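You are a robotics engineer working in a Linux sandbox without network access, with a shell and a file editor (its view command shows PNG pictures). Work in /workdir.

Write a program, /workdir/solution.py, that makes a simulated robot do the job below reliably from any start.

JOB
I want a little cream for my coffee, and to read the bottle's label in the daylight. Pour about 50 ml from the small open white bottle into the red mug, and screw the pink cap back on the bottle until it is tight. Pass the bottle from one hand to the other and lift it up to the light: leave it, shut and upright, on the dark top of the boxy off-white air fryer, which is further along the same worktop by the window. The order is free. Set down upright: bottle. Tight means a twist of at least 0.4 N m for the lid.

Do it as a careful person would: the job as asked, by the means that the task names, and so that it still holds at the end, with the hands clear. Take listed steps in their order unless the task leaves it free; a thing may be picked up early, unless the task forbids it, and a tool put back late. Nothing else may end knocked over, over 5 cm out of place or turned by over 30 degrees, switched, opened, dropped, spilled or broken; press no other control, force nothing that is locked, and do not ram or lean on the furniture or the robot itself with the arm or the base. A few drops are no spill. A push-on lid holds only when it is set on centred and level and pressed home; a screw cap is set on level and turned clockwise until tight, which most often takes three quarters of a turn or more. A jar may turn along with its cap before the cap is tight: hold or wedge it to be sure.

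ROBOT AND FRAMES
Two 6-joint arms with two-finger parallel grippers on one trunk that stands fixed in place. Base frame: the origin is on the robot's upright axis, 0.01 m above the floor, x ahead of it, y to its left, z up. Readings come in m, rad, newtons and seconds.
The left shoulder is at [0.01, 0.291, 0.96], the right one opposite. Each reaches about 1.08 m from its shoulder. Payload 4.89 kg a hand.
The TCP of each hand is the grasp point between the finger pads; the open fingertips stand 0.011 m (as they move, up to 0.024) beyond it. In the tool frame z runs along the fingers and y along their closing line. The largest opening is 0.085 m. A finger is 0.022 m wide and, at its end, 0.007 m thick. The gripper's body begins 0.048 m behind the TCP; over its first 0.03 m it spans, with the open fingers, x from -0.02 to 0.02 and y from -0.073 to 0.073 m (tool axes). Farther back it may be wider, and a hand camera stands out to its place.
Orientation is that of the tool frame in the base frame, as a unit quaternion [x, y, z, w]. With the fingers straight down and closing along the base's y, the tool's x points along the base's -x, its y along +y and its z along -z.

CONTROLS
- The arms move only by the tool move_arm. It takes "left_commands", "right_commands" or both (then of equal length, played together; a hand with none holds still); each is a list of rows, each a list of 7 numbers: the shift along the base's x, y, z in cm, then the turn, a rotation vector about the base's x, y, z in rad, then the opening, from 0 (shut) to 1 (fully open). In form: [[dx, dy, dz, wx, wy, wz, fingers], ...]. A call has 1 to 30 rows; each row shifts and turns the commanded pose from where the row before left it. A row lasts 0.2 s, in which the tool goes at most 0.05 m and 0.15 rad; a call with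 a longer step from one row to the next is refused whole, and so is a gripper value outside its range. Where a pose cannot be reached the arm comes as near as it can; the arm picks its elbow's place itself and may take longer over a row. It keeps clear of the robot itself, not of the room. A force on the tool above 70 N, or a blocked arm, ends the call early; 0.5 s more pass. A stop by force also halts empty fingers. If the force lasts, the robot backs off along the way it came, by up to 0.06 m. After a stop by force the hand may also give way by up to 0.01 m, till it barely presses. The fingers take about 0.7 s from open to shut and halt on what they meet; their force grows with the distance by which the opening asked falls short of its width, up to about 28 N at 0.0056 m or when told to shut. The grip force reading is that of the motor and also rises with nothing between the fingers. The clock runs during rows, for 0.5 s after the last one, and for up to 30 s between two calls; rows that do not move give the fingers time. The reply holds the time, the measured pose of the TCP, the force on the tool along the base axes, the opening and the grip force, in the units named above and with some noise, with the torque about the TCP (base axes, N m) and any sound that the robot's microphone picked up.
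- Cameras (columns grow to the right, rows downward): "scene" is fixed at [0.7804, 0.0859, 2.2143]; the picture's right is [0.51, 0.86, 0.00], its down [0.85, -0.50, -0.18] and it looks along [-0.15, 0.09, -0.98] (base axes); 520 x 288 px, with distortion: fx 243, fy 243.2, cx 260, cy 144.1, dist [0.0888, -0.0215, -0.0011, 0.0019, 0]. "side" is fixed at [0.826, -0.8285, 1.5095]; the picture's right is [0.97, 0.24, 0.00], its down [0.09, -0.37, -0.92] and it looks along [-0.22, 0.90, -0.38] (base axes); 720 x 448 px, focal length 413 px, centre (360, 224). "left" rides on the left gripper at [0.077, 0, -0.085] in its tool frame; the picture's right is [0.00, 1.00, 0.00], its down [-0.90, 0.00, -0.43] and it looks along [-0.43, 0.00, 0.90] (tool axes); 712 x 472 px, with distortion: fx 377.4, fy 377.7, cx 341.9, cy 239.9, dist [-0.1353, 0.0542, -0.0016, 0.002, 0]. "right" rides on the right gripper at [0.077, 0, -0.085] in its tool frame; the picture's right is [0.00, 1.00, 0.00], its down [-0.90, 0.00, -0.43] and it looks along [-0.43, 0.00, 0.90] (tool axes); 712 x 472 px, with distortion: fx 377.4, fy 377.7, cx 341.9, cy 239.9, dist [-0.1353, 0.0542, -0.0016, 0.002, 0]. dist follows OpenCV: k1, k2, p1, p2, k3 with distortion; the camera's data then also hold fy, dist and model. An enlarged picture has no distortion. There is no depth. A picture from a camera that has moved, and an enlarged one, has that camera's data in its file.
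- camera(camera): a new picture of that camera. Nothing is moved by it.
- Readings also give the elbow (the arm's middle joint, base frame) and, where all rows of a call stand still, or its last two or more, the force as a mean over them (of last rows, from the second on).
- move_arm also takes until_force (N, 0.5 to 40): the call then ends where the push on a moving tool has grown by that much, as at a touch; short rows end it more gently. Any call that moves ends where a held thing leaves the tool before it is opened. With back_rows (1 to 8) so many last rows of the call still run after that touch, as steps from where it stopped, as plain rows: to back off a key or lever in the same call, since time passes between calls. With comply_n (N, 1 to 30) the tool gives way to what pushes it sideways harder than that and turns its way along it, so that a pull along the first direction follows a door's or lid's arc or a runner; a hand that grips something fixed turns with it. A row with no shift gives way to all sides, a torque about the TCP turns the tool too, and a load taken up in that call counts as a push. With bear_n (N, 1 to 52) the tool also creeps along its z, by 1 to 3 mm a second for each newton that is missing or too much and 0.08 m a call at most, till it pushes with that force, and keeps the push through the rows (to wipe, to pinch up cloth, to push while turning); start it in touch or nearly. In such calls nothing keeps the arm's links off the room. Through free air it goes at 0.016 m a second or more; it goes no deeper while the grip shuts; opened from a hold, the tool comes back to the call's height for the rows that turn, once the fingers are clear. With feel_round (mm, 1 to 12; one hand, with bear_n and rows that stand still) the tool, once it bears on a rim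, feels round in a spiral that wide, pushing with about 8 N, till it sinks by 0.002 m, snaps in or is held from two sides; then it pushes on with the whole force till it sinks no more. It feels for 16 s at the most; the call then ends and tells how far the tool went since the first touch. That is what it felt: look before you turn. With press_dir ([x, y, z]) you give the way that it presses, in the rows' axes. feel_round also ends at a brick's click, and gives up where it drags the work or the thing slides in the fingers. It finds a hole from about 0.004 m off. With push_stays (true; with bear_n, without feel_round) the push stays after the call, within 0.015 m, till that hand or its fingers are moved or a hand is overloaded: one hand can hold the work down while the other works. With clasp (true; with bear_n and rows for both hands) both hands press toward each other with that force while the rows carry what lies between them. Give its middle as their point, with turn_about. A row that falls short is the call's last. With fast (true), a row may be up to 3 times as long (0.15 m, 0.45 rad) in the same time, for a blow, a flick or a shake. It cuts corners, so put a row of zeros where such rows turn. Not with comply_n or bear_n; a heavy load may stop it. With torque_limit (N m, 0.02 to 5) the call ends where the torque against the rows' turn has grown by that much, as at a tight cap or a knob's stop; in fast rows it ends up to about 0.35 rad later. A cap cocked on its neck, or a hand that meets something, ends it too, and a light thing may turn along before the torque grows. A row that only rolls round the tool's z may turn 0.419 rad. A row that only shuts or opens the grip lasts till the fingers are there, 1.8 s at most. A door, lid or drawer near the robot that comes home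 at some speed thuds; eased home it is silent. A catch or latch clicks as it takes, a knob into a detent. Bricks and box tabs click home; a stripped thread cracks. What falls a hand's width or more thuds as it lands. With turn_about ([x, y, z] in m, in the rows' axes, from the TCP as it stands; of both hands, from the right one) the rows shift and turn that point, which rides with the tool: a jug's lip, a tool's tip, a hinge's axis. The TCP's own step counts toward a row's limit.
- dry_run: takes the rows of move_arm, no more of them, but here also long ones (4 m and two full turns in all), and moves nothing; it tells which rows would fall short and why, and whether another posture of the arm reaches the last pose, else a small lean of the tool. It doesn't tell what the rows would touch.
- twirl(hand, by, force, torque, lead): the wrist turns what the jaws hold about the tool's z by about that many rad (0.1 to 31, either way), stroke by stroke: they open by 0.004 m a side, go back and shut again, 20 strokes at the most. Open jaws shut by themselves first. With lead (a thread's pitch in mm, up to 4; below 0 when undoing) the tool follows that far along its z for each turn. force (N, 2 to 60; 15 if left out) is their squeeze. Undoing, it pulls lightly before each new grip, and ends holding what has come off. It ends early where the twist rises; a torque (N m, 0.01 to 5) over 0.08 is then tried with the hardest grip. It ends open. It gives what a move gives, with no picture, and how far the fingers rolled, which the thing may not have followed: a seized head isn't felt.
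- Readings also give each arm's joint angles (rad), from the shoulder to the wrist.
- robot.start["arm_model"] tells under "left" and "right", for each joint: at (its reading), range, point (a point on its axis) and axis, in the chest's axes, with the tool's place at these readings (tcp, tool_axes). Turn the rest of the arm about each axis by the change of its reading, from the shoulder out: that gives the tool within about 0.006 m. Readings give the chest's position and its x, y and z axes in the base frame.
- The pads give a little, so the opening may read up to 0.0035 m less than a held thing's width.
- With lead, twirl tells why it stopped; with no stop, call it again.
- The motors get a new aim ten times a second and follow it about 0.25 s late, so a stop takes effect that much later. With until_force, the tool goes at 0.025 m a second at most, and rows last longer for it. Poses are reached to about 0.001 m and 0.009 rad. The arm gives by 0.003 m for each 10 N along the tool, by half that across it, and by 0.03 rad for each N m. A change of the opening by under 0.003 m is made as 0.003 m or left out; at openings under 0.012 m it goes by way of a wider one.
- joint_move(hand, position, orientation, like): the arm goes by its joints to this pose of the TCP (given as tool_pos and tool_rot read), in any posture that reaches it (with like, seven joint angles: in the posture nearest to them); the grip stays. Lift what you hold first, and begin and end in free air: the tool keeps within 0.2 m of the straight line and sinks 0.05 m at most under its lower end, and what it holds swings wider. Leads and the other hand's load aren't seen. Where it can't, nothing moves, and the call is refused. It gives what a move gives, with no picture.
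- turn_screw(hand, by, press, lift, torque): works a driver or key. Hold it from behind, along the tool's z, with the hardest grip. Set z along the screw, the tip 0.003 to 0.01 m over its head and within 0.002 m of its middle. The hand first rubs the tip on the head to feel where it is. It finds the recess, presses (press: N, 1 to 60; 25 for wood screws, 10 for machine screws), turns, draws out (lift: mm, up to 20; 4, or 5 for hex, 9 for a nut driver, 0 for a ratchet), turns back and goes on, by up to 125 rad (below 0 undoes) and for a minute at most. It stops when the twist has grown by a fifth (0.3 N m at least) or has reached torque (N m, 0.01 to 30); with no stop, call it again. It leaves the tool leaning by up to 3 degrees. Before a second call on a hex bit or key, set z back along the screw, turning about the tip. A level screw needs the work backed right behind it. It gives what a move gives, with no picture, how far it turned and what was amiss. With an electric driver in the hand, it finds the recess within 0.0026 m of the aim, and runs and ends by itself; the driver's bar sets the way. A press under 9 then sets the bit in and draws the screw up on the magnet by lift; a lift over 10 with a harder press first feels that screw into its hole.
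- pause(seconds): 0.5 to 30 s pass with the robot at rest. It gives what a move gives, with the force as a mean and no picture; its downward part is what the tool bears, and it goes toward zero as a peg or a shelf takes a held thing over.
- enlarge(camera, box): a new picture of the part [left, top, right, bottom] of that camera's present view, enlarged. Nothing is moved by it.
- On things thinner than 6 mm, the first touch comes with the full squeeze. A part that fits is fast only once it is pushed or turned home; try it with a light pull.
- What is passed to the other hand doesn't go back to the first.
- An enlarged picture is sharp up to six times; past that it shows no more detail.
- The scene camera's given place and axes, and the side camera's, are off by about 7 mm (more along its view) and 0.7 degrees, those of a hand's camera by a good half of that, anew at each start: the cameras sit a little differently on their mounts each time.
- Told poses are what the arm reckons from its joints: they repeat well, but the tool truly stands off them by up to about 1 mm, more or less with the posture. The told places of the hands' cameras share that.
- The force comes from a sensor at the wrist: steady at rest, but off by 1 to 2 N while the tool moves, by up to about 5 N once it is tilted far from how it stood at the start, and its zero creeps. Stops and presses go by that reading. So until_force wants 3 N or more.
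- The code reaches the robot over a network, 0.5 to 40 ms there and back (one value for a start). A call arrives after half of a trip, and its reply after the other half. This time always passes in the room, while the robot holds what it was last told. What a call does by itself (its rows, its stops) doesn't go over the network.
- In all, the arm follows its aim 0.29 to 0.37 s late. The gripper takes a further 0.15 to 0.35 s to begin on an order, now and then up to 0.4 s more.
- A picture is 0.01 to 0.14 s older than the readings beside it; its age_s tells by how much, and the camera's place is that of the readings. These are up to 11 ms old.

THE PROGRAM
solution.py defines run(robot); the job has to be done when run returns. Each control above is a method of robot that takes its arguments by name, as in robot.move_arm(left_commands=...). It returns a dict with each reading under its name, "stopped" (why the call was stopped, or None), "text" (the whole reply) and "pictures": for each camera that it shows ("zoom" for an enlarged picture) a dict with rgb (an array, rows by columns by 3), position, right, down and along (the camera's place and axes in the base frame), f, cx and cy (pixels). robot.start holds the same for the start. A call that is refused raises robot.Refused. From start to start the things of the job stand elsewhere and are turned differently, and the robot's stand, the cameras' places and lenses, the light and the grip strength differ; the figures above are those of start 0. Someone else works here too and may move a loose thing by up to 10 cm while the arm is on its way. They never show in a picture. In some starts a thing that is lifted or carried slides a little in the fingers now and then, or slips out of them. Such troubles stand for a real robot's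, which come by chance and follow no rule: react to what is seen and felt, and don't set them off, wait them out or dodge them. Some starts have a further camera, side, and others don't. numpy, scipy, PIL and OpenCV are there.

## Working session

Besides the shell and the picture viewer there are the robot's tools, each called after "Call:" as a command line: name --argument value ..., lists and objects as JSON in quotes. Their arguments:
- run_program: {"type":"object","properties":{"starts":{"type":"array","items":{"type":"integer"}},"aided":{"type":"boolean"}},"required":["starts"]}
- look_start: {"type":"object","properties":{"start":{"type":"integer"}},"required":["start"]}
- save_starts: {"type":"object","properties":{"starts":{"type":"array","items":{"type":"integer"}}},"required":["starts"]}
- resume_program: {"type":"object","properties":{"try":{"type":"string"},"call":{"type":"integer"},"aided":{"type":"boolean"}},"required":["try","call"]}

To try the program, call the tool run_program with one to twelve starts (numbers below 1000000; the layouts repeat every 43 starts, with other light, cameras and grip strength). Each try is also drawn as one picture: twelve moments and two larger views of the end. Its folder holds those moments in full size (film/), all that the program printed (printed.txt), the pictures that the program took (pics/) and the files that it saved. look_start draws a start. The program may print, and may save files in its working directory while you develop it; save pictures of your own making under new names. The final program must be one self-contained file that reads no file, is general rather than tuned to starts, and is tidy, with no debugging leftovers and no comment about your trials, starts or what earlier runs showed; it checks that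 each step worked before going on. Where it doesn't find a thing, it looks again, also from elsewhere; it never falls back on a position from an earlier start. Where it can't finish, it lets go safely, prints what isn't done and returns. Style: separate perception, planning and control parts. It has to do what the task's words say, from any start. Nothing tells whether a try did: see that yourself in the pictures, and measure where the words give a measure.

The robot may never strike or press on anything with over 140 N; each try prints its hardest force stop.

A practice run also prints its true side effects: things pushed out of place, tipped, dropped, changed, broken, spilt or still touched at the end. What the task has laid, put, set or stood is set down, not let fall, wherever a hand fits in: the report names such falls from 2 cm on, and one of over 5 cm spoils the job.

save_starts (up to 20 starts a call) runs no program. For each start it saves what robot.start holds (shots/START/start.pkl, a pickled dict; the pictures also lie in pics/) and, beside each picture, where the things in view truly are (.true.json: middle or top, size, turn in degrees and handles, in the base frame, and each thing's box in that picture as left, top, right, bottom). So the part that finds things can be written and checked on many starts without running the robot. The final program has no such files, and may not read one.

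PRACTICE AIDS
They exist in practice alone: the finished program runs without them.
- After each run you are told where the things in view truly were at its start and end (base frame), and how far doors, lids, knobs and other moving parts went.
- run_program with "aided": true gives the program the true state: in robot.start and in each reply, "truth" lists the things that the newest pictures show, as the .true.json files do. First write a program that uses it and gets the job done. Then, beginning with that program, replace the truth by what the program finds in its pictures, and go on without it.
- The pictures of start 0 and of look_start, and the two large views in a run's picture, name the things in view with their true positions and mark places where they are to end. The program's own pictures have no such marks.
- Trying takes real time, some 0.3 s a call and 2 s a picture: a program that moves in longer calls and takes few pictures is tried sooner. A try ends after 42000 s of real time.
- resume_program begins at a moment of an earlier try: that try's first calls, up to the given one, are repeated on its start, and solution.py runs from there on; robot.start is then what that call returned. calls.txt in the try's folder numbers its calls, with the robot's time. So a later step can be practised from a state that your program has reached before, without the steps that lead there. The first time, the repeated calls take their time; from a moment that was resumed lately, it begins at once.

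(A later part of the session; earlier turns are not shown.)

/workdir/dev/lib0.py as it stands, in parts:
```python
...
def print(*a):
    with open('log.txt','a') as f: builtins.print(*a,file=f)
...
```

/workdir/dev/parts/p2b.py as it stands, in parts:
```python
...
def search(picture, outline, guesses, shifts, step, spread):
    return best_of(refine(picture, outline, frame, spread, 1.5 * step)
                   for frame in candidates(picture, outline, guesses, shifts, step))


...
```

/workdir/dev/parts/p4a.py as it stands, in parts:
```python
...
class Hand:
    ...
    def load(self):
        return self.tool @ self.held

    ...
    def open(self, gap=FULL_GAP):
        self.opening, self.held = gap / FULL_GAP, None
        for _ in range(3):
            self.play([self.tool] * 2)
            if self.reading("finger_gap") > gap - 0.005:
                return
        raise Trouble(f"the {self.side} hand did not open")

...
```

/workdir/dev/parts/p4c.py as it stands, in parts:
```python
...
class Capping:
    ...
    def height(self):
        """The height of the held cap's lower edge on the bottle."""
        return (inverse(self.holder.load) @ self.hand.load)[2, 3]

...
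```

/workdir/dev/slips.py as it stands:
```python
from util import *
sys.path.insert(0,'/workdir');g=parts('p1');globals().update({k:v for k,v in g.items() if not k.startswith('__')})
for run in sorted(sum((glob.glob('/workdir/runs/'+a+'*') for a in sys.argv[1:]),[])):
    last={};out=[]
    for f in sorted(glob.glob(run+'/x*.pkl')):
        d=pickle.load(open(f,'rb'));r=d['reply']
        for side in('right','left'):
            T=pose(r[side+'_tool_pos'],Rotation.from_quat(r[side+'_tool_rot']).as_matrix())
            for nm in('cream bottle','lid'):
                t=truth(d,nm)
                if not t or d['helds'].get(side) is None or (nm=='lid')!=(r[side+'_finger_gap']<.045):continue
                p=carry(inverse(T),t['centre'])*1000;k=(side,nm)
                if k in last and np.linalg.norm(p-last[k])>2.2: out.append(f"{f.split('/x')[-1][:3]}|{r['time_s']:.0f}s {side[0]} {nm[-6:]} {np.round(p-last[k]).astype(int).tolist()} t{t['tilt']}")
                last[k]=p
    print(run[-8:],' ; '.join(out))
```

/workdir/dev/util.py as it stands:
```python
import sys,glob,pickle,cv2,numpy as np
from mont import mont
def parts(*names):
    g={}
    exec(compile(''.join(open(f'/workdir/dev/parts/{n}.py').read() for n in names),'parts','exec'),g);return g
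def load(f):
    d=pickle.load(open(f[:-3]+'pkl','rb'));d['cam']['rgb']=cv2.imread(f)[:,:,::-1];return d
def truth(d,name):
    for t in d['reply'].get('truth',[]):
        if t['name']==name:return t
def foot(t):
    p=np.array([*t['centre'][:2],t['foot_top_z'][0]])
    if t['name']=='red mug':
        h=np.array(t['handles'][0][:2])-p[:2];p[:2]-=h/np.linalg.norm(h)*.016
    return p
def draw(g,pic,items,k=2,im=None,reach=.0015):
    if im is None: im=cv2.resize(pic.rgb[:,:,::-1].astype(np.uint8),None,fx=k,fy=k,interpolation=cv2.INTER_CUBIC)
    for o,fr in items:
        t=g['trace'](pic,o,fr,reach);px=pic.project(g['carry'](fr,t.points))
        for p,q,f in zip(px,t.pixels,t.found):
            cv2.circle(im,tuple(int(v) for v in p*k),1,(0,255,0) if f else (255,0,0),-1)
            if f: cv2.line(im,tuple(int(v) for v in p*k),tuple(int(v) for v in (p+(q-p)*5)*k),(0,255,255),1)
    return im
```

```bash
cd /workdir; cat > dev/moved.py <<'EOF'
import sys,glob,pickle,numpy as np
for run in sorted(glob.glob(f'runs/{sys.argv[1]}_*')):
    P={}
    for f in sorted(glob.glob(run+'/x*.pkl')):
        d=pickle.load(open(f,'rb'))
        for t in d['reply'].get('truth',[]):
            n=t['name'];c=np.array(t['centre'])
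            if n in P and abs(c[2]-P[n][2])>.002: continue
            if n in P and np.linalg.norm(c-P[n])>.004: print(f,n,P[n],c,t['tilt'])
            P[n]=c
EOF
python3 dev/moved.py '01[1-9]'; python3 dev/slips.py 019 | cut -c1-250
```

```text
runs/012_start19/x001_c.pkl red mug [ 0.628 -0.326  0.942] [ 0.629 -0.341  0.942] 0
runs/012_start19/x001_c.pkl empty can [ 1.025 -0.135  0.954] [ 1.09  -0.218  0.954] 0
runs/012_start19/x001_c.pkl empty can [ 1.09  -0.218  0.954] [ 1.108 -0.069  0.954] 0
runs/012_start202/x001_c.pkl empty can [ 1.122 -0.017  0.962] [ 1.199 -0.091  0.962] 0
runs/012_start202/x001_c.pkl empty can [ 1.199 -0.091  0.962] [1.196 0.059 0.962] 0
runs/014_start431/x016_right.pkl empty can [1.114 0.136 0.967] [1.196 0.069 0.967] 0
runs/014_start431/x018_right.pkl empty can [1.196 0.069 0.967] [1.114 0.136 0.967] 0
runs/014_start431/x018_right.pkl empty can [1.114 0.136 0.967] [1.196 0.069 0.967] 0
runs/014_start431/x018_right.pkl empty can [1.196 0.069 0.967] [1.181 0.218 0.967] 0
runs/014_start431/x020_right.pkl empty can [1.181 0.218 0.967] [1.114 0.136 0.967] 0
runs/014_start431/x020_right.pkl empty can [1.114 0.136 0.967] [1.196 0.069 0.967] 0
runs/014_start431/x020_right.pkl empty can [1.196 0.069 0.967] [1.181 0.218 0.967] 0
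runs/014_start431/x023_right.pkl empty can [1.181 0.218 0.967] [1.114 0.136 0.967] 0
runs/014_start431/x023_right.pkl empty can [1.114 0.136 0.967] [1.196 0.069 0.967] 0
runs/014_start431/x023_right.pkl empty can [1.196 0.069 0.967] [1.181 0.218 0.967] 0
runs/014_start431/x025_right.pkl empty can [1.181 0.218 0.967] [1.114 0.136 0.967] 0
runs/014_start431/x025_right.pkl empty can [1.114 0.136 0.967] [1.196 0.069 0.967] 0
runs/014_start431/x025_right.pkl empty can [1.196 0.069 0.967] [1.181 0.218 0.967] 0
runs/014_start433/x016_right.pkl empty can [ 1.105 -0.083  0.956] [ 1.174 -0.163  0.956] 0
runs/014_start433/x016_right.pkl empty can [ 1.174 -0.163  0.956] [ 1.185 -0.014  0.956] 0
runs/014_start433/x018_right.pkl empty can [ 1.185 -0.014  0.956] [ 1.105 -0.083  0.956] 0
runs/014_start433/x018_right.pkl empty can [ 1.105 -0.083  0.956] [ 1.174 -0.163  0.956] 0
runs/014_start433/x018_right.pkl empty can [ 1.174 -0.163  0.956] [ 1.185 -0.014  0.956] 0
runs/014_start433/x020_right.pkl empty can [ 1.185 -0.014  0.956] [ 1.105 -0.083  0.956] 0
runs/014_start433/x020_right.pkl empty can [ 1.105 -0.083  0.956] [ 1.174 -0.163  0.956] 0
runs/014_start433/x020_right.pkl empty can [ 1.174 -0.163  0.956] [ 1.185 -0.014  0.956] 0
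runs/014_start433/x023_right.pkl empty can [ 1.185 -0.014  0.956] [ 1.105 -0.083  0.956] 0
runs/014_start433/x023_right.pkl empty can [ 1.105 -0.083  0.956] [ 1.174 -0.163  0.956] 0
runs/014_start433/x023_right.pkl empty can [ 1.174 -0.163  0.956] [ 1.185 -0.014  0.956] 0
runs/014_start433/x025_right.pkl empty can [ 1.185 -0.014  0.956] [ 1.105 -0.083  0.956] 0
runs/014_start433/x025_right.pkl empty can [ 1.105 -0.083  0.956] [ 1.174 -0.163  0.956] 0
runs/014_start433/x025_right.pkl empty can [ 1.174 -0.163  0.956] [ 1.185 -0.014  0.956] 0
runs/014_start433/x027_right.pkl empty can [ 1.185 -0.014  0.956] [ 1.105 -0.083  0.956] 0
runs/014_start433/x029_right.pkl empty can [ 1.105 -0.083  0.956] [ 1.174 -0.163  0.956] 0
runs/014_start433/x032_right.pkl empty can [ 1.174 -0.163  0.956] [ 1.105 -0.083  0.956] 0
runs/014_start433/x032_right.pkl empty can [ 1.105 -0.083  0.956] [ 1.174 -0.163  0.956] 0
runs/014_start433/x033_rightZ.pkl empty can [ 1.174 -0.163  0.956] [ 1.105 -0.083  0.956] 0
runs/014_start433/x033_rightZ.pkl empty can [ 1.105 -0.083  0.956] [ 1.174 -0.163  0.956] 0
runs/014_start433/x050_right.pkl empty can [ 1.174 -0.163  0.956] [ 1.105 -0.083  0.956] 0
runs/014_start433/x050_right.pkl empty can [ 1.105 -0.083  0.956] [ 1.174 -0.163  0.956] 0
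runs/014_start433/x051_rightZ.pkl empty can [ 1.174 -0.163  0.956] [ 1.105 -0.083  0.956] 0
runs/014_start433/x051_rightZ.pkl empty can [ 1.105 -0.083  0.956] [ 1.174 -0.163  0.956] 0
runs/014_start433/x064_right.pkl empty can [ 1.174 -0.163  0.956] [ 1.105 -0.083  0.956] 0
runs/014_start433/x064_right.pkl empty can [ 1.105 -0.083  0.956] [ 1.174 -0.163  0.956] 0
runs/014_start433/x065_rightZ.pkl empty can [ 1.174 -0.163  0.956] [ 1.105 -0.083  0.956] 0
runs/014_start433/x065_rightZ.pkl empty can [ 1.105 -0.083  0.956] [ 1.174 -0.163  0.956] 0
runs/014_start433/x070_right.pkl empty can [ 1.174 -0.163  0.956] [ 1.105 -0.083  0.956] 0
runs/014_start433/x070_right.pkl empty can [ 1.105 -0.083  0.956] [ 1.174 -0.163  0.956] 0
runs/014_start433/x071_rightZ.pkl empty can [ 1.174 -0.163  0.956] [ 1.105 -0.083  0.956] 0
runs/014_start433/x071_rightZ.pkl empty can [ 1.105 -0.083  0.956] [ 1.174 -0.163  0.956] 0
runs/014_start433/x074_right.pkl empty can [ 1.174 -0.163  0.956] [ 1.105 -0.083  0.956] 0
runs/014_start433/x074_right.pkl empty can [ 1.105 -0.083  0.956] [ 1.174 -0.163  0.956] 0
runs/014_start433/x075_rightZ.pkl empty can [ 1.174 -0.163  0.956] [ 1.105 -0.083  0.956] 0
runs/014_start433/x075_rightZ.pkl empty can [ 1.105 -0.083  0.956] [ 1.174 -0.163  0.956] 0
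runs/014_start433/x080_right.pkl empty can [ 1.174 -0.163  0.956] [ 1.105 -0.083  0.956] 0
runs/014_start433/x080_right.pkl empty can [ 1.105 -0.083  0.956] [ 1.174 -0.163  0.956] 0
runs/014_start433/x081_rightZ.pkl empty can [ 1.174 -0.163  0.956] [ 1.105 -0.083  0.956] 0
runs/014_start433/x081_rightZ.pkl empty can [ 1.105 -0.083  0.956] [ 1.174 -0.163  0.956] 0
runs/014_start433/x084_right.pkl empty can [ 1.174 -0.163  0.956] [ 1.105 -0.083  0.956] 0
runs/014_start433/x084_right.pkl empty can [ 1.105 -0.083  0.956] [ 1.174 -0.163  0.956] 0
runs/014_start433/x085_rightZ.pkl empty can [ 1.174 -0.163  0.956] [ 1.105 -0.083  0.956] 0
runs/014_start433/x085_rightZ.pkl empty can [ 1.105 -0.083  0.956] [ 1.174 -0.163  0.956] 0
runs/014_start433/x090_right.pkl empty can [ 1.174 -0.163  0.956] [ 1.105 -0.083  0.956] 0
runs/014_start433/x090_right.pkl empty can [ 1.105 -0.083  0.956] [ 1.174 -0.163  0.956] 0
runs/014_start433/x091_rightZ.pkl empty can [ 1.174 -0.163  0.956] [ 1.105 -0.083  0.956] 0
runs/014_start433/x091_rightZ.pkl empty can [ 1.105 -0.083  0.956] [ 1.174 -0.163  0.956] 0
runs/014_start433/x095_right.pkl empty can [ 1.174 -0.163  0.956] [ 1.105 -0.083  0.956] 0
runs/014_start433/x095_right.pkl empty can [ 1.105 -0.083  0.956] [ 1.174 -0.163  0.956] 0
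runs/014_start433/x096_rightZ.pkl empty can [ 1.174 -0.163  0.956] [ 1.105 -0.083  0.956] 0
runs/014_start433/x096_rightZ.pkl empty can [ 1.105 -0.083  0.956] [ 1.174 -0.163  0.956] 0
runs/014_start433/x098_right.pkl empty can [ 1.174 -0.163  0.956] [ 1.105 -0.083  0.956] 0
runs/014_start433/x098_right.pkl empty can [ 1.105 -0.083  0.956] [ 1.174 -0.163  0.956] 0
runs/014_start433/x099_rightZ.pkl empty can [ 1.174 -0.163  0.956] [ 1.105 -0.083  0.956] 0
runs/014_start433/x099_rightZ.pkl empty can [ 1.105 -0.083  0.956] [ 1.174 -0.163  0.956] 0
runs/014_start433/x102_right.pkl empty can [ 1.174 -0.163  0.956] [ 1.105 -0.083  0.956] 0
runs/014_start449/x016_right.pkl empty can [ 1.025 -0.135  0.964] [ 1.09  -0.218  0.964] 0
runs/014_start449/x016_right.pkl empty can [ 1.09  -0.218  0.964] [ 1.108 -0.069  0.964] 0
runs/014_start449/x018_right.pkl empty can [ 1.108 -0.069  0.964] [ 1.025 -0.135  0.964] 0
runs/014_start449/x018_right.pkl empty can [ 1.025 -0.135  0.964] [ 1.09  -0.218  0.964] 0
runs/014_start449/x018_right.pkl empty can [ 1.09  -0.218  0.964] [ 1.108 -0.069  0.964] 0
runs/014_start449/x020_right.pkl empty can [ 1.108 -0.069  0.964] [ 1.025 -0.135  0.964] 0
runs/014_start449/x020_right.pkl empty can [ 1.025 -0.135  0.964] [ 1.09  -0.218  0.964] 0
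runs/014_start449/x020_right.pkl empty can [ 1.09  -0.218  0.964] [ 1.108 -0.069  0.964] 0
runs/014_start449/x023_right.pkl empty can [ 1.108 -0.069  0.964] [ 1.025 -0.135  0.964] 0
runs/014_start449/x023_right.pkl empty can [ 1.025 -0.135  0.964] [ 1.09  -0.218  0.964] 0
runs/014_start449/x023_right.pkl empty can [ 1.09  -0.218  0.964] [ 1.108 -0.069  0.964] 0
runs/014_start449/x025_right.pkl empty can [ 1.108 -0.069  0.964] [ 1.025 -0.135  0.964] 0
runs/014_start449/x025_right.pkl empty can [ 1.025 -0.135  0.964] [ 1.09  -0.218  0.964] 0
runs/014_start449/x025_right.pkl empty can [ 1.09  -0.218  0.964] [ 1.108 -0.069  0.964] 0
runs/014_start449/x029_right.pkl empty can [ 1.108 -0.069  0.964] [ 1.025 -0.135  0.964] 0
runs/014_start463/x016_right.pkl empty can [1.071 0.101 0.966] [1.153 0.033 0.966] 0
runs/014_start463/x016_right.pkl empty can [1.153 0.033 0.966] [1.139 0.183 0.966] 0
runs/014_start463/x018_right.pkl empty can [1.139 0.183 0.966] [1.071 0.101 0.966] 0
runs/014_start463/x018_right.pkl empty can [1.071 0.101 0.966] [1.153 0.033 0.966] 0
runs/014_start463/x018_right.pkl empty can [1.153 0.033 0.966] [1.139 0.183 0.966] 0
runs/014_start463/x020_right.pkl empty can [1.139 0.183 0.966] [1.071 0.101 0.966] 0
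runs/014_start463/x020_right.pkl empty can [1.071 0.101 0.966] [1.153 0.033 0.966] 0
runs/014_start463/x020_right.pkl empty can [1.153 0.033 0.966] [1.139 0.183 0.966] 0
runs/014_start463/x023_right.pkl empty can [1.139 0.183 0.966] [1.071 0.101 0.966] 0
runs/014_start463/x023_right.pkl empty can [1.071 0.101 0.966] [1.153 0.033 0.966] 0
runs/014_start463/x023_right.pkl empty can [1.153 0.033 0.966] [1.139 0.183 0.966] 0
runs/014_start463/x025_right.pkl empty can [1.139 0.183 0.966] [1.071 0.101 0.966] 0
runs/014_start463/x025_right.pkl empty can [1.071 0.101 0.966] [1.153 0.033 0.966] 0
runs/014_start463/x025_right.pkl empty can [1.153 0.033 0.966] [1.139 0.183 0.966] 0
runs/014_start463/x027_right.pkl empty can [1.139 0.183 0.966] [1.071 0.101 0.966] 0
runs/014_start463/x027_right.pkl empty can [1.071 0.101 0.966] [1.153 0.033 0.966] 0
runs/014_start463/x027_right.pkl empty can [1.153 0.033 0.966] [1.139 0.183 0.966] 0
runs/014_start463/x029_right.pkl empty can [1.139 0.183 0.966] [1.071 0.101 0.966] 0
runs/014_start463/x029_right.pkl empty can [1.071 0.101 0.966] [1.153 0.033 0.966] 0
runs/014_start463/x029_right.pkl empty can [1.153 0.033 0.966] [1.139 0.183 0.966] 0
runs/014_start463/x032_right.pkl empty can [1.139 0.183 0.966] [1.071 0.101 0.966] 0
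runs/014_start463/x032_right.pkl empty can [1.071 0.101 0.966] [1.153 0.033 0.966] 0
runs/014_start463/x032_right.pkl empty can [1.153 0.033 0.966] [1.139 0.183 0.966] 0
runs/014_start463/x033_rightZ.pkl empty can [1.139 0.183 0.966] [1.071 0.101 0.966] 0
runs/014_start463/x033_rightZ.pkl empty can [1.071 0.101 0.966] [1.153 0.033 0.966] 0
runs/014_start463/x033_rightZ.pkl empty can [1.153 0.033 0.966] [1.139 0.183 0.966] 0
runs/014_start463/x050_right.pkl empty can [1.139 0.183 0.966] [1.071 0.101 0.966] 0
runs/014_start463/x050_right.pkl empty can [1.071 0.101 0.966] [1.153 0.033 0.966] 0
runs/014_start463/x050_right.pkl empty can [1.153 0.033 0.966] [1.139 0.183 0.966] 0
runs/014_start463/x051_rightZ.pkl empty can [1.139 0.183 0.966] [1.071 0.101 0.966] 0
runs/014_start463/x051_rightZ.pkl empty can [1.071 0.101 0.966] [1.153 0.033 0.966] 0
runs/014_start463/x051_rightZ.pkl empty can [1.153 0.033 0.966] [1.139 0.183 0.966] 0
runs/014_start463/x056_right.pkl empty can [1.139 0.183 0.966] [1.071 0.101 0.966] 0
runs/014_start463/x056_right.pkl empty can [1.071 0.101 0.966] [1.153 0.033 0.966] 0
runs/014_start463/x056_right.pkl empty can [1.153 0.033 0.966] [1.139 0.183 0.966] 0
runs/014_start463/x057_rightZ.pkl empty can [1.139 0.183 0.966] [1.071 0.101 0.966] 0
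runs/014_start463/x057_rightZ.pkl empty can [1.071 0.101 0.966] [1.153 0.033 0.966] 0
runs/014_start463/x057_rightZ.pkl empty can [1.153 0.033 0.966] [1.139 0.183 0.966] 0
runs/014_start463/x062_right.pkl empty can [1.139 0.183 0.966] [1.071 0.101 0.966] 0
runs/014_start463/x062_right.pkl empty can [1.071 0.101 0.966] [1.153 0.033 0.966] 0
runs/014_start463/x062_right.pkl empty can [1.153 0.033 0.966] [1.139 0.183 0.966] 0
runs/014_start463/x063_rightZ.pkl empty can [1.139 0.183 0.966] [1.071 0.101 0.966] 0
runs/014_start463/x063_rightZ.pkl empty can [1.071 0.101 0.966] [1.153 0.033 0.966] 0
runs/014_start463/x063_rightZ.pkl empty can [1.153 0.033 0.966] [1.139 0.183 0.966] 0
runs/014_start463/x068_right.pkl empty can [1.139 0.183 0.966] [1.071 0.101 0.966] 0
runs/014_start463/x068_right.pkl empty can [1.071 0.101 0.966] [1.153 0.033 0.966] 0
runs/014_start463/x068_right.pkl empty can [1.153 0.033 0.966] [1.139 0.183 0.966] 0
runs/014_start463/x069_rightZ.pkl empty can [1.139 0.183 0.966] [1.071 0.101 0.966] 0
runs/014_start463/x069_rightZ.pkl empty can [1.071 0.101 0.966] [1.153 0.033 0.966] 0
runs/014_start463/x069_rightZ.pkl empty can [1.153 0.033 0.966] [1.139 0.183 0.966] 0
runs/014_start463/x072_right.pkl empty can [1.139 0.183 0.966] [1.071 0.101 0.966] 0
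runs/014_start463/x072_right.pkl empty can [1.071 0.101 0.966] [1.153 0.033 0.966] 0
runs/014_start463/x072_right.pkl empty can [1.153 0.033 0.966] [1.139 0.183 0.966] 0
runs/014_start463/x073_rightZ.pkl empty can [1.139 0.183 0.966] [1.071 0.101 0.966] 0
runs/014_start463/x073_rightZ.pkl empty can [1.071 0.101 0.966] [1.153 0.033 0.966] 0
runs/014_start463/x073_rightZ.pkl empty can [1.153 0.033 0.966] [1.139 0.183 0.966] 0
runs/014_start463/x078_right.pkl empty can [1.139 0.183 0.966] [1.071 0.101 0.966] 0
runs/014_start463/x078_right.pkl empty can [1.071 0.101 0.966] [1.153 0.033 0.966] 0
runs/014_start463/x078_right.pkl empty can [1.153 0.033 0.966] [1.139 0.183 0.966] 0
runs/014_start463/x079_rightZ.pkl empty can [1.139 0.183 0.966] [1.071 0.101 0.966] 0
runs/014_start463/x079_rightZ.pkl empty can [1.071 0.101 0.966] [1.153 0.033 0.966] 0
runs/014_start463/x079_rightZ.pkl empty can [1.153 0.033 0.966] [1.139 0.183 0.966] 0
runs/014_start463/x082_right.pkl empty can [1.139 0.183 0.966] [1.071 0.101 0.966] 0
runs/014_start463/x082_right.pkl empty can [1.071 0.101 0.966] [1.153 0.033 0.966] 0
runs/014_start463/x082_right.pkl empty can [1.153 0.033 0.966] [1.139 0.183 0.966] 0
runs/014_start463/x083_rightZ.pkl empty can [1.139 0.183 0.966] [1.071 0.101 0.966] 0
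runs/014_start463/x083_rightZ.pkl empty can [1.071 0.101 0.966] [1.153 0.033 0.966] 0
runs/014_start463/x083_rightZ.pkl empty can [1.153 0.033 0.966] [1.139 0.183 0.966] 0
runs/014_start463/x086_right.pkl empty can [1.139 0.183 0.966] [1.071 0.101 0.966] 0
runs/014_start463/x086_right.pkl empty can [1.071 0.101 0.966] [1.153 0.033 0.966] 0
runs/014_start463/x086_right.pkl empty can [1.153 0.033 0.966] [1.139 0.183 0.966] 0
runs/014_start463/x087_rightZ.pkl empty can [1.139 0.183 0.966] [1.071 0.101 0.966] 0
runs/014_start463/x087_rightZ.pkl empty can [1.071 0.101 0.966] [1.153 0.033 0.966] 0
runs/014_start463/x087_rightZ.pkl empty can [1.153 0.033 0.966] [1.139 0.183 0.966] 0
runs/014_start463/x092_right.pkl empty can [1.139 0.183 0.966] [1.071 0.101 0.966] 0
runs/014_start463/x092_right.pkl empty can [1.071 0.101 0.966] [1.153 0.033 0.966] 0
runs/014_start463/x092_right.pkl empty can [1.153 0.033 0.966] [1.139 0.183 0.966] 0
runs/014_start463/x093_rightZ.pkl empty can [1.139 0.183 0.966] [1.071 0.101 0.966] 0
runs/014_start463/x093_rightZ.pkl empty can [1.071 0.101 0.966] [1.153 0.033 0.966] 0
runs/014_start463/x093_rightZ.pkl empty can [1.153 0.033 0.966] [1.139 0.183 0.966] 0
runs/014_start463/x097_right.pkl empty can [1.139 0.183 0.966] [1.071 0.101 0.966] 0
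< truncated lines 172-1796 >
...0
runs/019_start485/x093_right.pkl empty can [ 1.074 -0.154  0.951] [ 1.143 -0.235  0.951] 0
runs/019_start485/x114_right.pkl empty can [ 1.143 -0.235  0.951] [ 1.074 -0.154  0.951] 0
runs/019_start485/x116_right.pkl empty can [ 1.074 -0.154  0.951] [ 1.143 -0.235  0.951] 0
runs/019_start485/x116_right.pkl empty can [ 1.143 -0.235  0.951] [ 1.155 -0.085  0.951] 0
runs/019_start485/x118_right.pkl empty can [ 1.155 -0.085  0.951] [ 1.074 -0.154  0.951] 0
runs/019_start485/x118_right.pkl empty can [ 1.074 -0.154  0.951] [ 1.143 -0.235  0.951] 0
runs/019_start485/x118_right.pkl empty can [ 1.143 -0.235  0.951] [ 1.155 -0.085  0.951] 0
runs/019_start486/x017_right.pkl empty can [ 1.063 -0.009  0.961] [ 1.14  -0.082  0.961] 0
runs/019_start486/x019_right.pkl empty can [ 1.14  -0.082  0.961] [ 1.063 -0.009  0.961] 0
runs/019_start486/x019_right.pkl empty can [ 1.063 -0.009  0.961] [ 1.14  -0.082  0.961] 0
runs/019_start486/x019_right.pkl empty can [ 1.14  -0.082  0.961] [1.135 0.068 0.961] 0
runs/019_start486/x021_right.pkl empty can [1.135 0.068 0.961] [ 1.063 -0.009  0.961] 0
runs/019_start486/x021_right.pkl empty can [ 1.063 -0.009  0.961] [ 1.14  -0.082  0.961] 0
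runs/019_start486/x021_right.pkl empty can [ 1.14  -0.082  0.961] [1.135 0.068 0.961] 0
runs/019_start486/x024_right.pkl empty can [1.135 0.068 0.961] [ 1.063 -0.009  0.961] 0
runs/019_start486/x024_right.pkl empty can [ 1.063 -0.009  0.961] [ 1.14  -0.082  0.961] 0
runs/019_start486/x024_right.pkl empty can [ 1.14  -0.082  0.961] [1.135 0.068 0.961] 0
runs/019_start486/x026_right.pkl empty can [1.135 0.068 0.961] [ 1.063 -0.009  0.961] 0
runs/019_start486/x026_right.pkl empty can [ 1.063 -0.009  0.961] [ 1.14  -0.082  0.961] 0
runs/019_start486/x026_right.pkl empty can [ 1.14  -0.082  0.961] [1.135 0.068 0.961] 0
runs/019_start486/x028_right.pkl empty can [1.135 0.068 0.961] [ 1.063 -0.009  0.961] 0
runs/019_start486/x028_right.pkl empty can [ 1.063 -0.009  0.961] [ 1.14  -0.082  0.961] 0
runs/019_start486/x028_right.pkl empty can [ 1.14  -0.082  0.961] [1.135 0.068 0.961] 0
runs/019_start486/x030_right.pkl empty can [1.135 0.068 0.961] [ 1.063 -0.009  0.961] 0
runs/019_start486/x030_right.pkl empty can [ 1.063 -0.009  0.961] [ 1.14  -0.082  0.961] 0
runs/019_start486/x030_right.pkl empty can [ 1.14  -0.082  0.961] [1.135 0.068 0.961] 0
runs/019_start486/x032_right.pkl empty can [1.135 0.068 0.961] [ 1.063 -0.009  0.961] 0
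runs/019_start486/x032_right.pkl empty can [ 1.063 -0.009  0.961] [ 1.14  -0.082  0.961] 0
runs/019_start486/x036_right.pkl empty can [ 1.14  -0.082  0.961] [ 1.063 -0.009  0.961] 0
runs/019_start486/x036_right.pkl empty can [ 1.063 -0.009  0.961] [ 1.14  -0.082  0.961] 0
runs/019_start486/x039_right.pkl empty can [ 1.14  -0.082  0.961] [ 1.063 -0.009  0.961] 0
runs/019_start486/x039_right.pkl empty can [ 1.063 -0.009  0.961] [ 1.14  -0.082  0.961] 0
runs/019_start486/x042_right.pkl empty can [ 1.14  -0.082  0.961] [ 1.063 -0.009  0.961] 0
runs/019_start486/x042_right.pkl empty can [ 1.063 -0.009  0.961] [ 1.14  -0.082  0.961] 0
runs/019_start486/x045_right.pkl empty can [ 1.14  -0.082  0.961] [ 1.063 -0.009  0.961] 0
runs/019_start486/x045_right.pkl empty can [ 1.063 -0.009  0.961] [ 1.14  -0.082  0.961] 0
runs/019_start486/x048_right.pkl empty can [ 1.14  -0.082  0.961] [ 1.063 -0.009  0.961] 0
runs/019_start486/x048_right.pkl empty can [ 1.063 -0.009  0.961] [ 1.14  -0.082  0.961] 0
runs/019_start486/x051_right.pkl empty can [ 1.14  -0.082  0.961] [ 1.063 -0.009  0.961] 0
runs/019_start486/x051_right.pkl empty can [ 1.063 -0.009  0.961] [ 1.14  -0.082  0.961] 0
runs/019_start486/x054_right.pkl empty can [ 1.14  -0.082  0.961] [ 1.063 -0.009  0.961] 0
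runs/019_start486/x054_right.pkl empty can [ 1.063 -0.009  0.961] [ 1.14  -0.082  0.961] 0
runs/019_start486/x057_right.pkl empty can [ 1.14  -0.082  0.961] [ 1.063 -0.009  0.961] 0
runs/019_start486/x057_right.pkl empty can [ 1.063 -0.009  0.961] [ 1.14  -0.082  0.961] 0
runs/019_start486/x060_right.pkl empty can [ 1.14  -0.082  0.961] [ 1.063 -0.009  0.961] 0
runs/019_start486/x060_right.pkl empty can [ 1.063 -0.009  0.961] [ 1.14  -0.082  0.961] 0
runs/019_start486/x063_right.pkl empty can [ 1.14  -0.082  0.961] [ 1.063 -0.009  0.961] 0
runs/019_start486/x063_right.pkl empty can [ 1.063 -0.009  0.961] [ 1.14  -0.082  0.961] 0
runs/019_start486/x066_right.pkl empty can [ 1.14  -0.082  0.961] [ 1.063 -0.009  0.961] 0
runs/019_start486/x066_right.pkl empty can [ 1.063 -0.009  0.961] [ 1.14  -0.082  0.961] 0
runs/019_start486/x069_right.pkl empty can [ 1.14  -0.082  0.961] [ 1.063 -0.009  0.961] 0
runs/019_start486/x069_right.pkl empty can [ 1.063 -0.009  0.961] [ 1.14  -0.082  0.961] 0
runs/019_start486/x072_right.pkl empty can [ 1.14  -0.082  0.961] [ 1.063 -0.009  0.961] 0
runs/019_start486/x072_right.pkl empty can [ 1.063 -0.009  0.961] [ 1.14  -0.082  0.961] 0
runs/019_start486/x075_right.pkl empty can [ 1.14  -0.082  0.961] [ 1.063 -0.009  0.961] 0
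runs/019_start486/x075_right.pkl empty can [ 1.063 -0.009  0.961] [ 1.14  -0.082  0.961] 0
runs/019_start486/x078_right.pkl empty can [ 1.14  -0.082  0.961] [ 1.063 -0.009  0.961] 0
runs/019_start486/x078_right.pkl empty can [ 1.063 -0.009  0.961] [ 1.14  -0.082  0.961] 0
runs/019_start486/x081_right.pkl empty can [ 1.14  -0.082  0.961] [ 1.063 -0.009  0.961] 0
runs/019_start486/x081_right.pkl empty can [ 1.063 -0.009  0.961] [ 1.14  -0.082  0.961] 0
runs/019_start486/x084_right.pkl empty can [ 1.14  -0.082  0.961] [ 1.063 -0.009  0.961] 0
runs/019_start486/x084_right.pkl empty can [ 1.063 -0.009  0.961] [ 1.14  -0.082  0.961] 0
runs/019_start486/x087_right.pkl empty can [ 1.14  -0.082  0.961] [ 1.063 -0.009  0.961] 0
runs/019_start486/x087_right.pkl empty can [ 1.063 -0.009  0.961] [ 1.14  -0.082  0.961] 0
runs/019_start486/x090_right.pkl empty can [ 1.14  -0.082  0.961] [ 1.063 -0.009  0.961] 0
runs/019_start486/x090_right.pkl empty can [ 1.063 -0.009  0.961] [ 1.14  -0.082  0.961] 0
runs/019_start486/x093_right.pkl empty can [ 1.14  -0.082  0.961] [ 1.063 -0.009  0.961] 0
runs/019_start486/x093_right.pkl empty can [ 1.063 -0.009  0.961] [ 1.14  -0.082  0.961] 0
runs/019_start486/x114_right.pkl empty can [ 1.14  -0.082  0.961] [ 1.063 -0.009  0.961] 0
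runs/019_start486/x116_right.pkl empty can [ 1.063 -0.009  0.961] [ 1.14  -0.082  0.961] 0
runs/019_start486/x116_right.pkl empty can [ 1.14  -0.082  0.961] [1.135 0.068 0.961] 0
runs/019_start486/x118_right.pkl empty can [1.135 0.068 0.961] [ 1.063 -0.009  0.961] 0
runs/019_start486/x118_right.pkl empty can [ 1.063 -0.009  0.961] [ 1.14  -0.082  0.961] 0
runs/019_start486/x118_right.pkl empty can [ 1.14  -0.082  0.961] [1.135 0.068 0.961] 0
runs/019_start487/x017_right.pkl empty can [ 1.048 -0.12   0.965] [ 1.116 -0.201  0.965] 0
runs/019_start487/x017_right.pkl empty can [ 1.116 -0.201  0.965] [ 1.13  -0.052  0.965] 0
runs/019_start487/x019_right.pkl empty can [ 1.13  -0.052  0.965] [ 1.048 -0.12   0.965] 0
runs/019_start487/x019_right.pkl empty can [ 1.048 -0.12   0.965] [ 1.116 -0.201  0.965] 0
runs/019_start487/x019_right.pkl empty can [ 1.116 -0.201  0.965] [ 1.13  -0.052  0.965] 0
runs/019_start487/x021_right.pkl empty can [ 1.13  -0.052  0.965] [ 1.048 -0.12   0.965] 0
runs/019_start487/x021_right.pkl empty can [ 1.048 -0.12   0.965] [ 1.116 -0.201  0.965] 0
runs/019_start487/x021_right.pkl empty can [ 1.116 -0.201  0.965] [ 1.13  -0.052  0.965] 0
runs/019_start487/x024_right.pkl empty can [ 1.13  -0.052  0.965] [ 1.048 -0.12   0.965] 0
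runs/019_start487/x024_right.pkl empty can [ 1.048 -0.12   0.965] [ 1.116 -0.201  0.965] 0
runs/019_start487/x024_right.pkl empty can [ 1.116 -0.201  0.965] [ 1.13  -0.052  0.965] 0
runs/019_start487/x026_right.pkl empty can [ 1.13  -0.052  0.965] [ 1.048 -0.12   0.965] 0
runs/019_start487/x026_right.pkl empty can [ 1.048 -0.12   0.965] [ 1.116 -0.201  0.965] 0
runs/019_start487/x026_right.pkl empty can [ 1.116 -0.201  0.965] [ 1.13  -0.052  0.965] 0
runs/019_start487/x028_right.pkl empty can [ 1.13  -0.052  0.965] [ 1.048 -0.12   0.965] 0
runs/019_start487/x028_right.pkl empty can [ 1.048 -0.12   0.965] [ 1.116 -0.201  0.965] 0
runs/019_start487/x028_right.pkl empty can [ 1.116 -0.201  0.965] [ 1.13  -0.052  0.965] 0
runs/019_start487/x030_right.pkl empty can [ 1.13  -0.052  0.965] [ 1.048 -0.12   0.965] 0
runs/019_start487/x030_right.pkl empty can [ 1.048 -0.12   0.965] [ 1.116 -0.201  0.965] 0
runs/019_start487/x030_right.pkl empty can [ 1.116 -0.201  0.965] [ 1.13  -0.052  0.965] 0
runs/019_start487/x032_right.pkl empty can [ 1.13  -0.052  0.965] [ 1.048 -0.12   0.965] 0
runs/019_start487/x116_right.pkl empty can [ 1.048 -0.12   0.965] [ 1.116 -0.201  0.965] 0
runs/019_start487/x116_right.pkl empty can [ 1.116 -0.201  0.965] [ 1.13  -0.052  0.965] 0
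runs/019_start487/x118_right.pkl empty can [ 1.13  -0.052  0.965] [ 1.048 -0.12   0.965] 0
runs/019_start487/x118_right.pkl empty can [ 1.048 -0.12   0.965] [ 1.116 -0.201  0.965] 0
runs/019_start487/x118_right.pkl empty can [ 1.116 -0.201  0.965] [ 1.13  -0.052  0.965] 0
runs/019_start487/x321_left.pkl empty can [ 1.13  -0.052  0.965] [ 1.048 -0.12   0.965] 0
runs/019_start487/x321_left.pkl empty can [ 1.048 -0.12   0.965] [ 1.116 -0.201  0.965] 0
runs/019_start487/x321_left.pkl empty can [ 1.116 -0.201  0.965] [ 1.13  -0.052  0.965] 0
runs/019_start487/x335_left.pkl empty can [ 1.13  -0.052  0.965] [ 1.048 -0.12   0.965] 0
runs/019_start487/x335_left.pkl empty can [ 1.048 -0.12   0.965] [ 1.116 -0.201  0.965] 0
runs/019_start487/x335_left.pkl empty can [ 1.116 -0.201  0.965] [ 1.13  -0.052  0.965] 0
runs/019_start488/x017_right.pkl empty can [ 1.028 -0.159  0.949] [ 1.096 -0.241  0.949] 0
runs/019_start488/x017_right.pkl empty can [ 1.096 -0.241  0.949] [ 1.11  -0.091  0.949] 0
runs/019_start488/x019_right.pkl empty can [ 1.11  -0.091  0.949] [ 1.028 -0.159  0.949] 0
runs/019_start488/x019_right.pkl empty can [ 1.028 -0.159  0.949] [ 1.096 -0.241  0.949] 0
runs/019_start488/x019_right.pkl empty can [ 1.096 -0.241  0.949] [ 1.11  -0.091  0.949] 0
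runs/019_start488/x021_right.pkl empty can [ 1.11  -0.091  0.949] [ 1.028 -0.159  0.949] 0
runs/019_start488/x021_right.pkl empty can [ 1.028 -0.159  0.949] [ 1.096 -0.241  0.949] 0
runs/019_start488/x021_right.pkl empty can [ 1.096 -0.241  0.949] [ 1.11  -0.091  0.949] 0
runs/019_start488/x024_right.pkl empty can [ 1.11  -0.091  0.949] [ 1.028 -0.159  0.949] 0
runs/019_start488/x024_right.pkl empty can [ 1.028 -0.159  0.949] [ 1.096 -0.241  0.949] 0
runs/019_start488/x024_right.pkl empty can [ 1.096 -0.241  0.949] [ 1.11  -0.091  0.949] 0
runs/019_start488/x026_right.pkl empty can [ 1.11  -0.091  0.949] [ 1.028 -0.159  0.949] 0
runs/019_start488/x026_right.pkl empty can [ 1.028 -0.159  0.949] [ 1.096 -0.241  0.949] 0
runs/019_start488/x026_right.pkl empty can [ 1.096 -0.241  0.949] [ 1.11  -0.091  0.949] 0
runs/019_start488/x028_right.pkl empty can [ 1.11  -0.091  0.949] [ 1.028 -0.159  0.949] 0
runs/019_start488/x028_right.pkl empty can [ 1.028 -0.159  0.949] [ 1.096 -0.241  0.949] 0
runs/019_start488/x028_right.pkl empty can [ 1.096 -0.241  0.949] [ 1.11  -0.091  0.949] 0
runs/019_start488/x030_right.pkl empty can [ 1.11  -0.091  0.949] [ 1.028 -0.159  0.949] 0
runs/019_start488/x030_right.pkl empty can [ 1.028 -0.159  0.949] [ 1.096 -0.241  0.949] 0
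runs/019_start488/x030_right.pkl empty can [ 1.096 -0.241  0.949] [ 1.11  -0.091  0.949] 0
runs/019_start488/x036_right.pkl empty can [ 1.11  -0.091  0.949] [ 1.028 -0.159  0.949] 0
runs/019_start488/x116_right.pkl empty can [ 1.028 -0.159  0.949] [ 1.096 -0.241  0.949] 0
runs/019_start488/x116_right.pkl empty can [ 1.096 -0.241  0.949] [ 1.11  -0.091  0.949] 0
runs/019_start488/x118_right.pkl empty can [ 1.11  -0.091  0.949] [ 1.028 -0.159  0.949] 0
runs/019_start488/x118_right.pkl empty can [ 1.028 -0.159  0.949] [ 1.096 -0.241  0.949] 0
runs/019_start488/x118_right.pkl empty can [ 1.096 -0.241  0.949] [ 1.11  -0.091  0.949] 0
runs/019_start489/x017_right.pkl empty can [ 1.102 -0.031  0.964] [ 1.178 -0.106  0.964] 0
runs/019_start489/x017_right.pkl empty can [ 1.178 -0.106  0.964] [1.176 0.044 0.964] 0
runs/019_start489/x019_right.pkl empty can [1.176 0.044 0.964] [ 1.102 -0.031  0.964] 0
runs/019_start489/x019_right.pkl empty can [ 1.102 -0.031  0.964] [ 1.178 -0.106  0.964] 0
runs/019_start489/x019_right.pkl empty can [ 1.178 -0.106  0.964] [1.176 0.044 0.964] 0
runs/019_start489/x021_right.pkl empty can [1.176 0.044 0.964] [ 1.102 -0.031  0.964] 0
runs/019_start489/x021_right.pkl empty can [ 1.102 -0.031  0.964] [ 1.178 -0.106  0.964] 0
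runs/019_start489/x021_right.pkl empty can [ 1.178 -0.106  0.964] [1.176 0.044 0.964] 0
runs/019_start489/x024_right.pkl empty can [1.176 0.044 0.964] [ 1.102 -0.031  0.964] 0
runs/019_start489/x024_right.pkl empty can [ 1.102 -0.031  0.964] [ 1.178 -0.106  0.964] 0
runs/019_start489/x024_right.pkl empty can [ 1.178 -0.106  0.964] [1.176 0.044 0.964] 0
runs/019_start489/x026_right.pkl empty can [1.176 0.044 0.964] [ 1.102 -0.031  0.964] 0
runs/019_start489/x026_right.pkl empty can [ 1.102 -0.031  0.964] [ 1.178 -0.106  0.964] 0
runs/019_start489/x026_right.pkl empty can [ 1.178 -0.106  0.964] [1.176 0.044 0.964] 0
runs/019_start489/x028_right.pkl empty can [1.176 0.044 0.964] [ 1.102 -0.031  0.964] 0
runs/019_start489/x028_right.pkl empty can [ 1.102 -0.031  0.964] [ 1.178 -0.106  0.964] 0
runs/019_start489/x028_right.pkl empty can [ 1.178 -0.106  0.964] [1.176 0.044 0.964] 0
runs/019_start489/x030_right.pkl empty can [1.176 0.044 0.964] [ 1.102 -0.031  0.964] 0
runs/019_start489/x030_right.pkl empty can [ 1.102 -0.031  0.964] [ 1.178 -0.106  0.964] 0
runs/019_start489/x030_right.pkl empty can [ 1.178 -0.106  0.964] [1.176 0.044 0.964] 0
runs/019_start489/x114_right.pkl empty can [1.176 0.044 0.964] [ 1.102 -0.031  0.964] 0
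runs/019_start489/x116_right.pkl empty can [ 1.102 -0.031  0.964] [ 1.178 -0.106  0.964] 0
runs/019_start489/x116_right.pkl empty can [ 1.178 -0.106  0.964] [1.176 0.044 0.964] 0
runs/019_start489/x118_right.pkl empty can [1.176 0.044 0.964] [ 1.102 -0.031  0.964] 0
runs/019_start489/x118_right.pkl empty can [ 1.102 -0.031  0.964] [ 1.178 -0.106  0.964] 0
runs/019_start489/x118_right.pkl empty can [ 1.178 -0.106  0.964] [1.176 0.044 0.964] 0
start474 098|122s r bottle [-2, -1, -1] t2 ; 232|315s r lid [2, 0, -3] t1 ; 234|318s r lid [0, 1, -3] t1
start476 028|42s r bottle [-5, 0, -1] t4 ; 058|99s r bottle [7, 0, 0] t0 ; 064|104s r bottle [-4, 0, 0] t2 ; 138|189s r bottle [-4, 0, 0] t2 ; 171|242s r lid [0, 1, -4] t0 ; 213|302s l bottle [-5, -1, 1] t2
start477 
start478 101|125s r bottle [-3, 0, 0] t2
start479 
start482 
start484 052|89s r bottle [12, 0, -1] t0 ; 129|175s r bottle [-7, -1, 0] t5
start485 125|168s l bottle [-3, 0, -2] t1 ; 190|258s l bottle [-3, 0, -1] t1
start486 104|129s r bottle [-2, 0, -1] t1
start487 
start488 101|121s r bottle [-2, 1, -2] t1 ; 183|243s r lid [1, 0, -3] t0 ; 185|246s r lid [-1, 0, -3] t0
start489 
```

```bash
cd /workdir; sed -i "s/            n=t\['name'\];/            if t['name']=='empty can':continue\n            n=t['name'];/" dev/moved.py; python3 dev/moved.py '01[4-9]' | head -12 | cut -c1-150
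```

```text
(no output)
```

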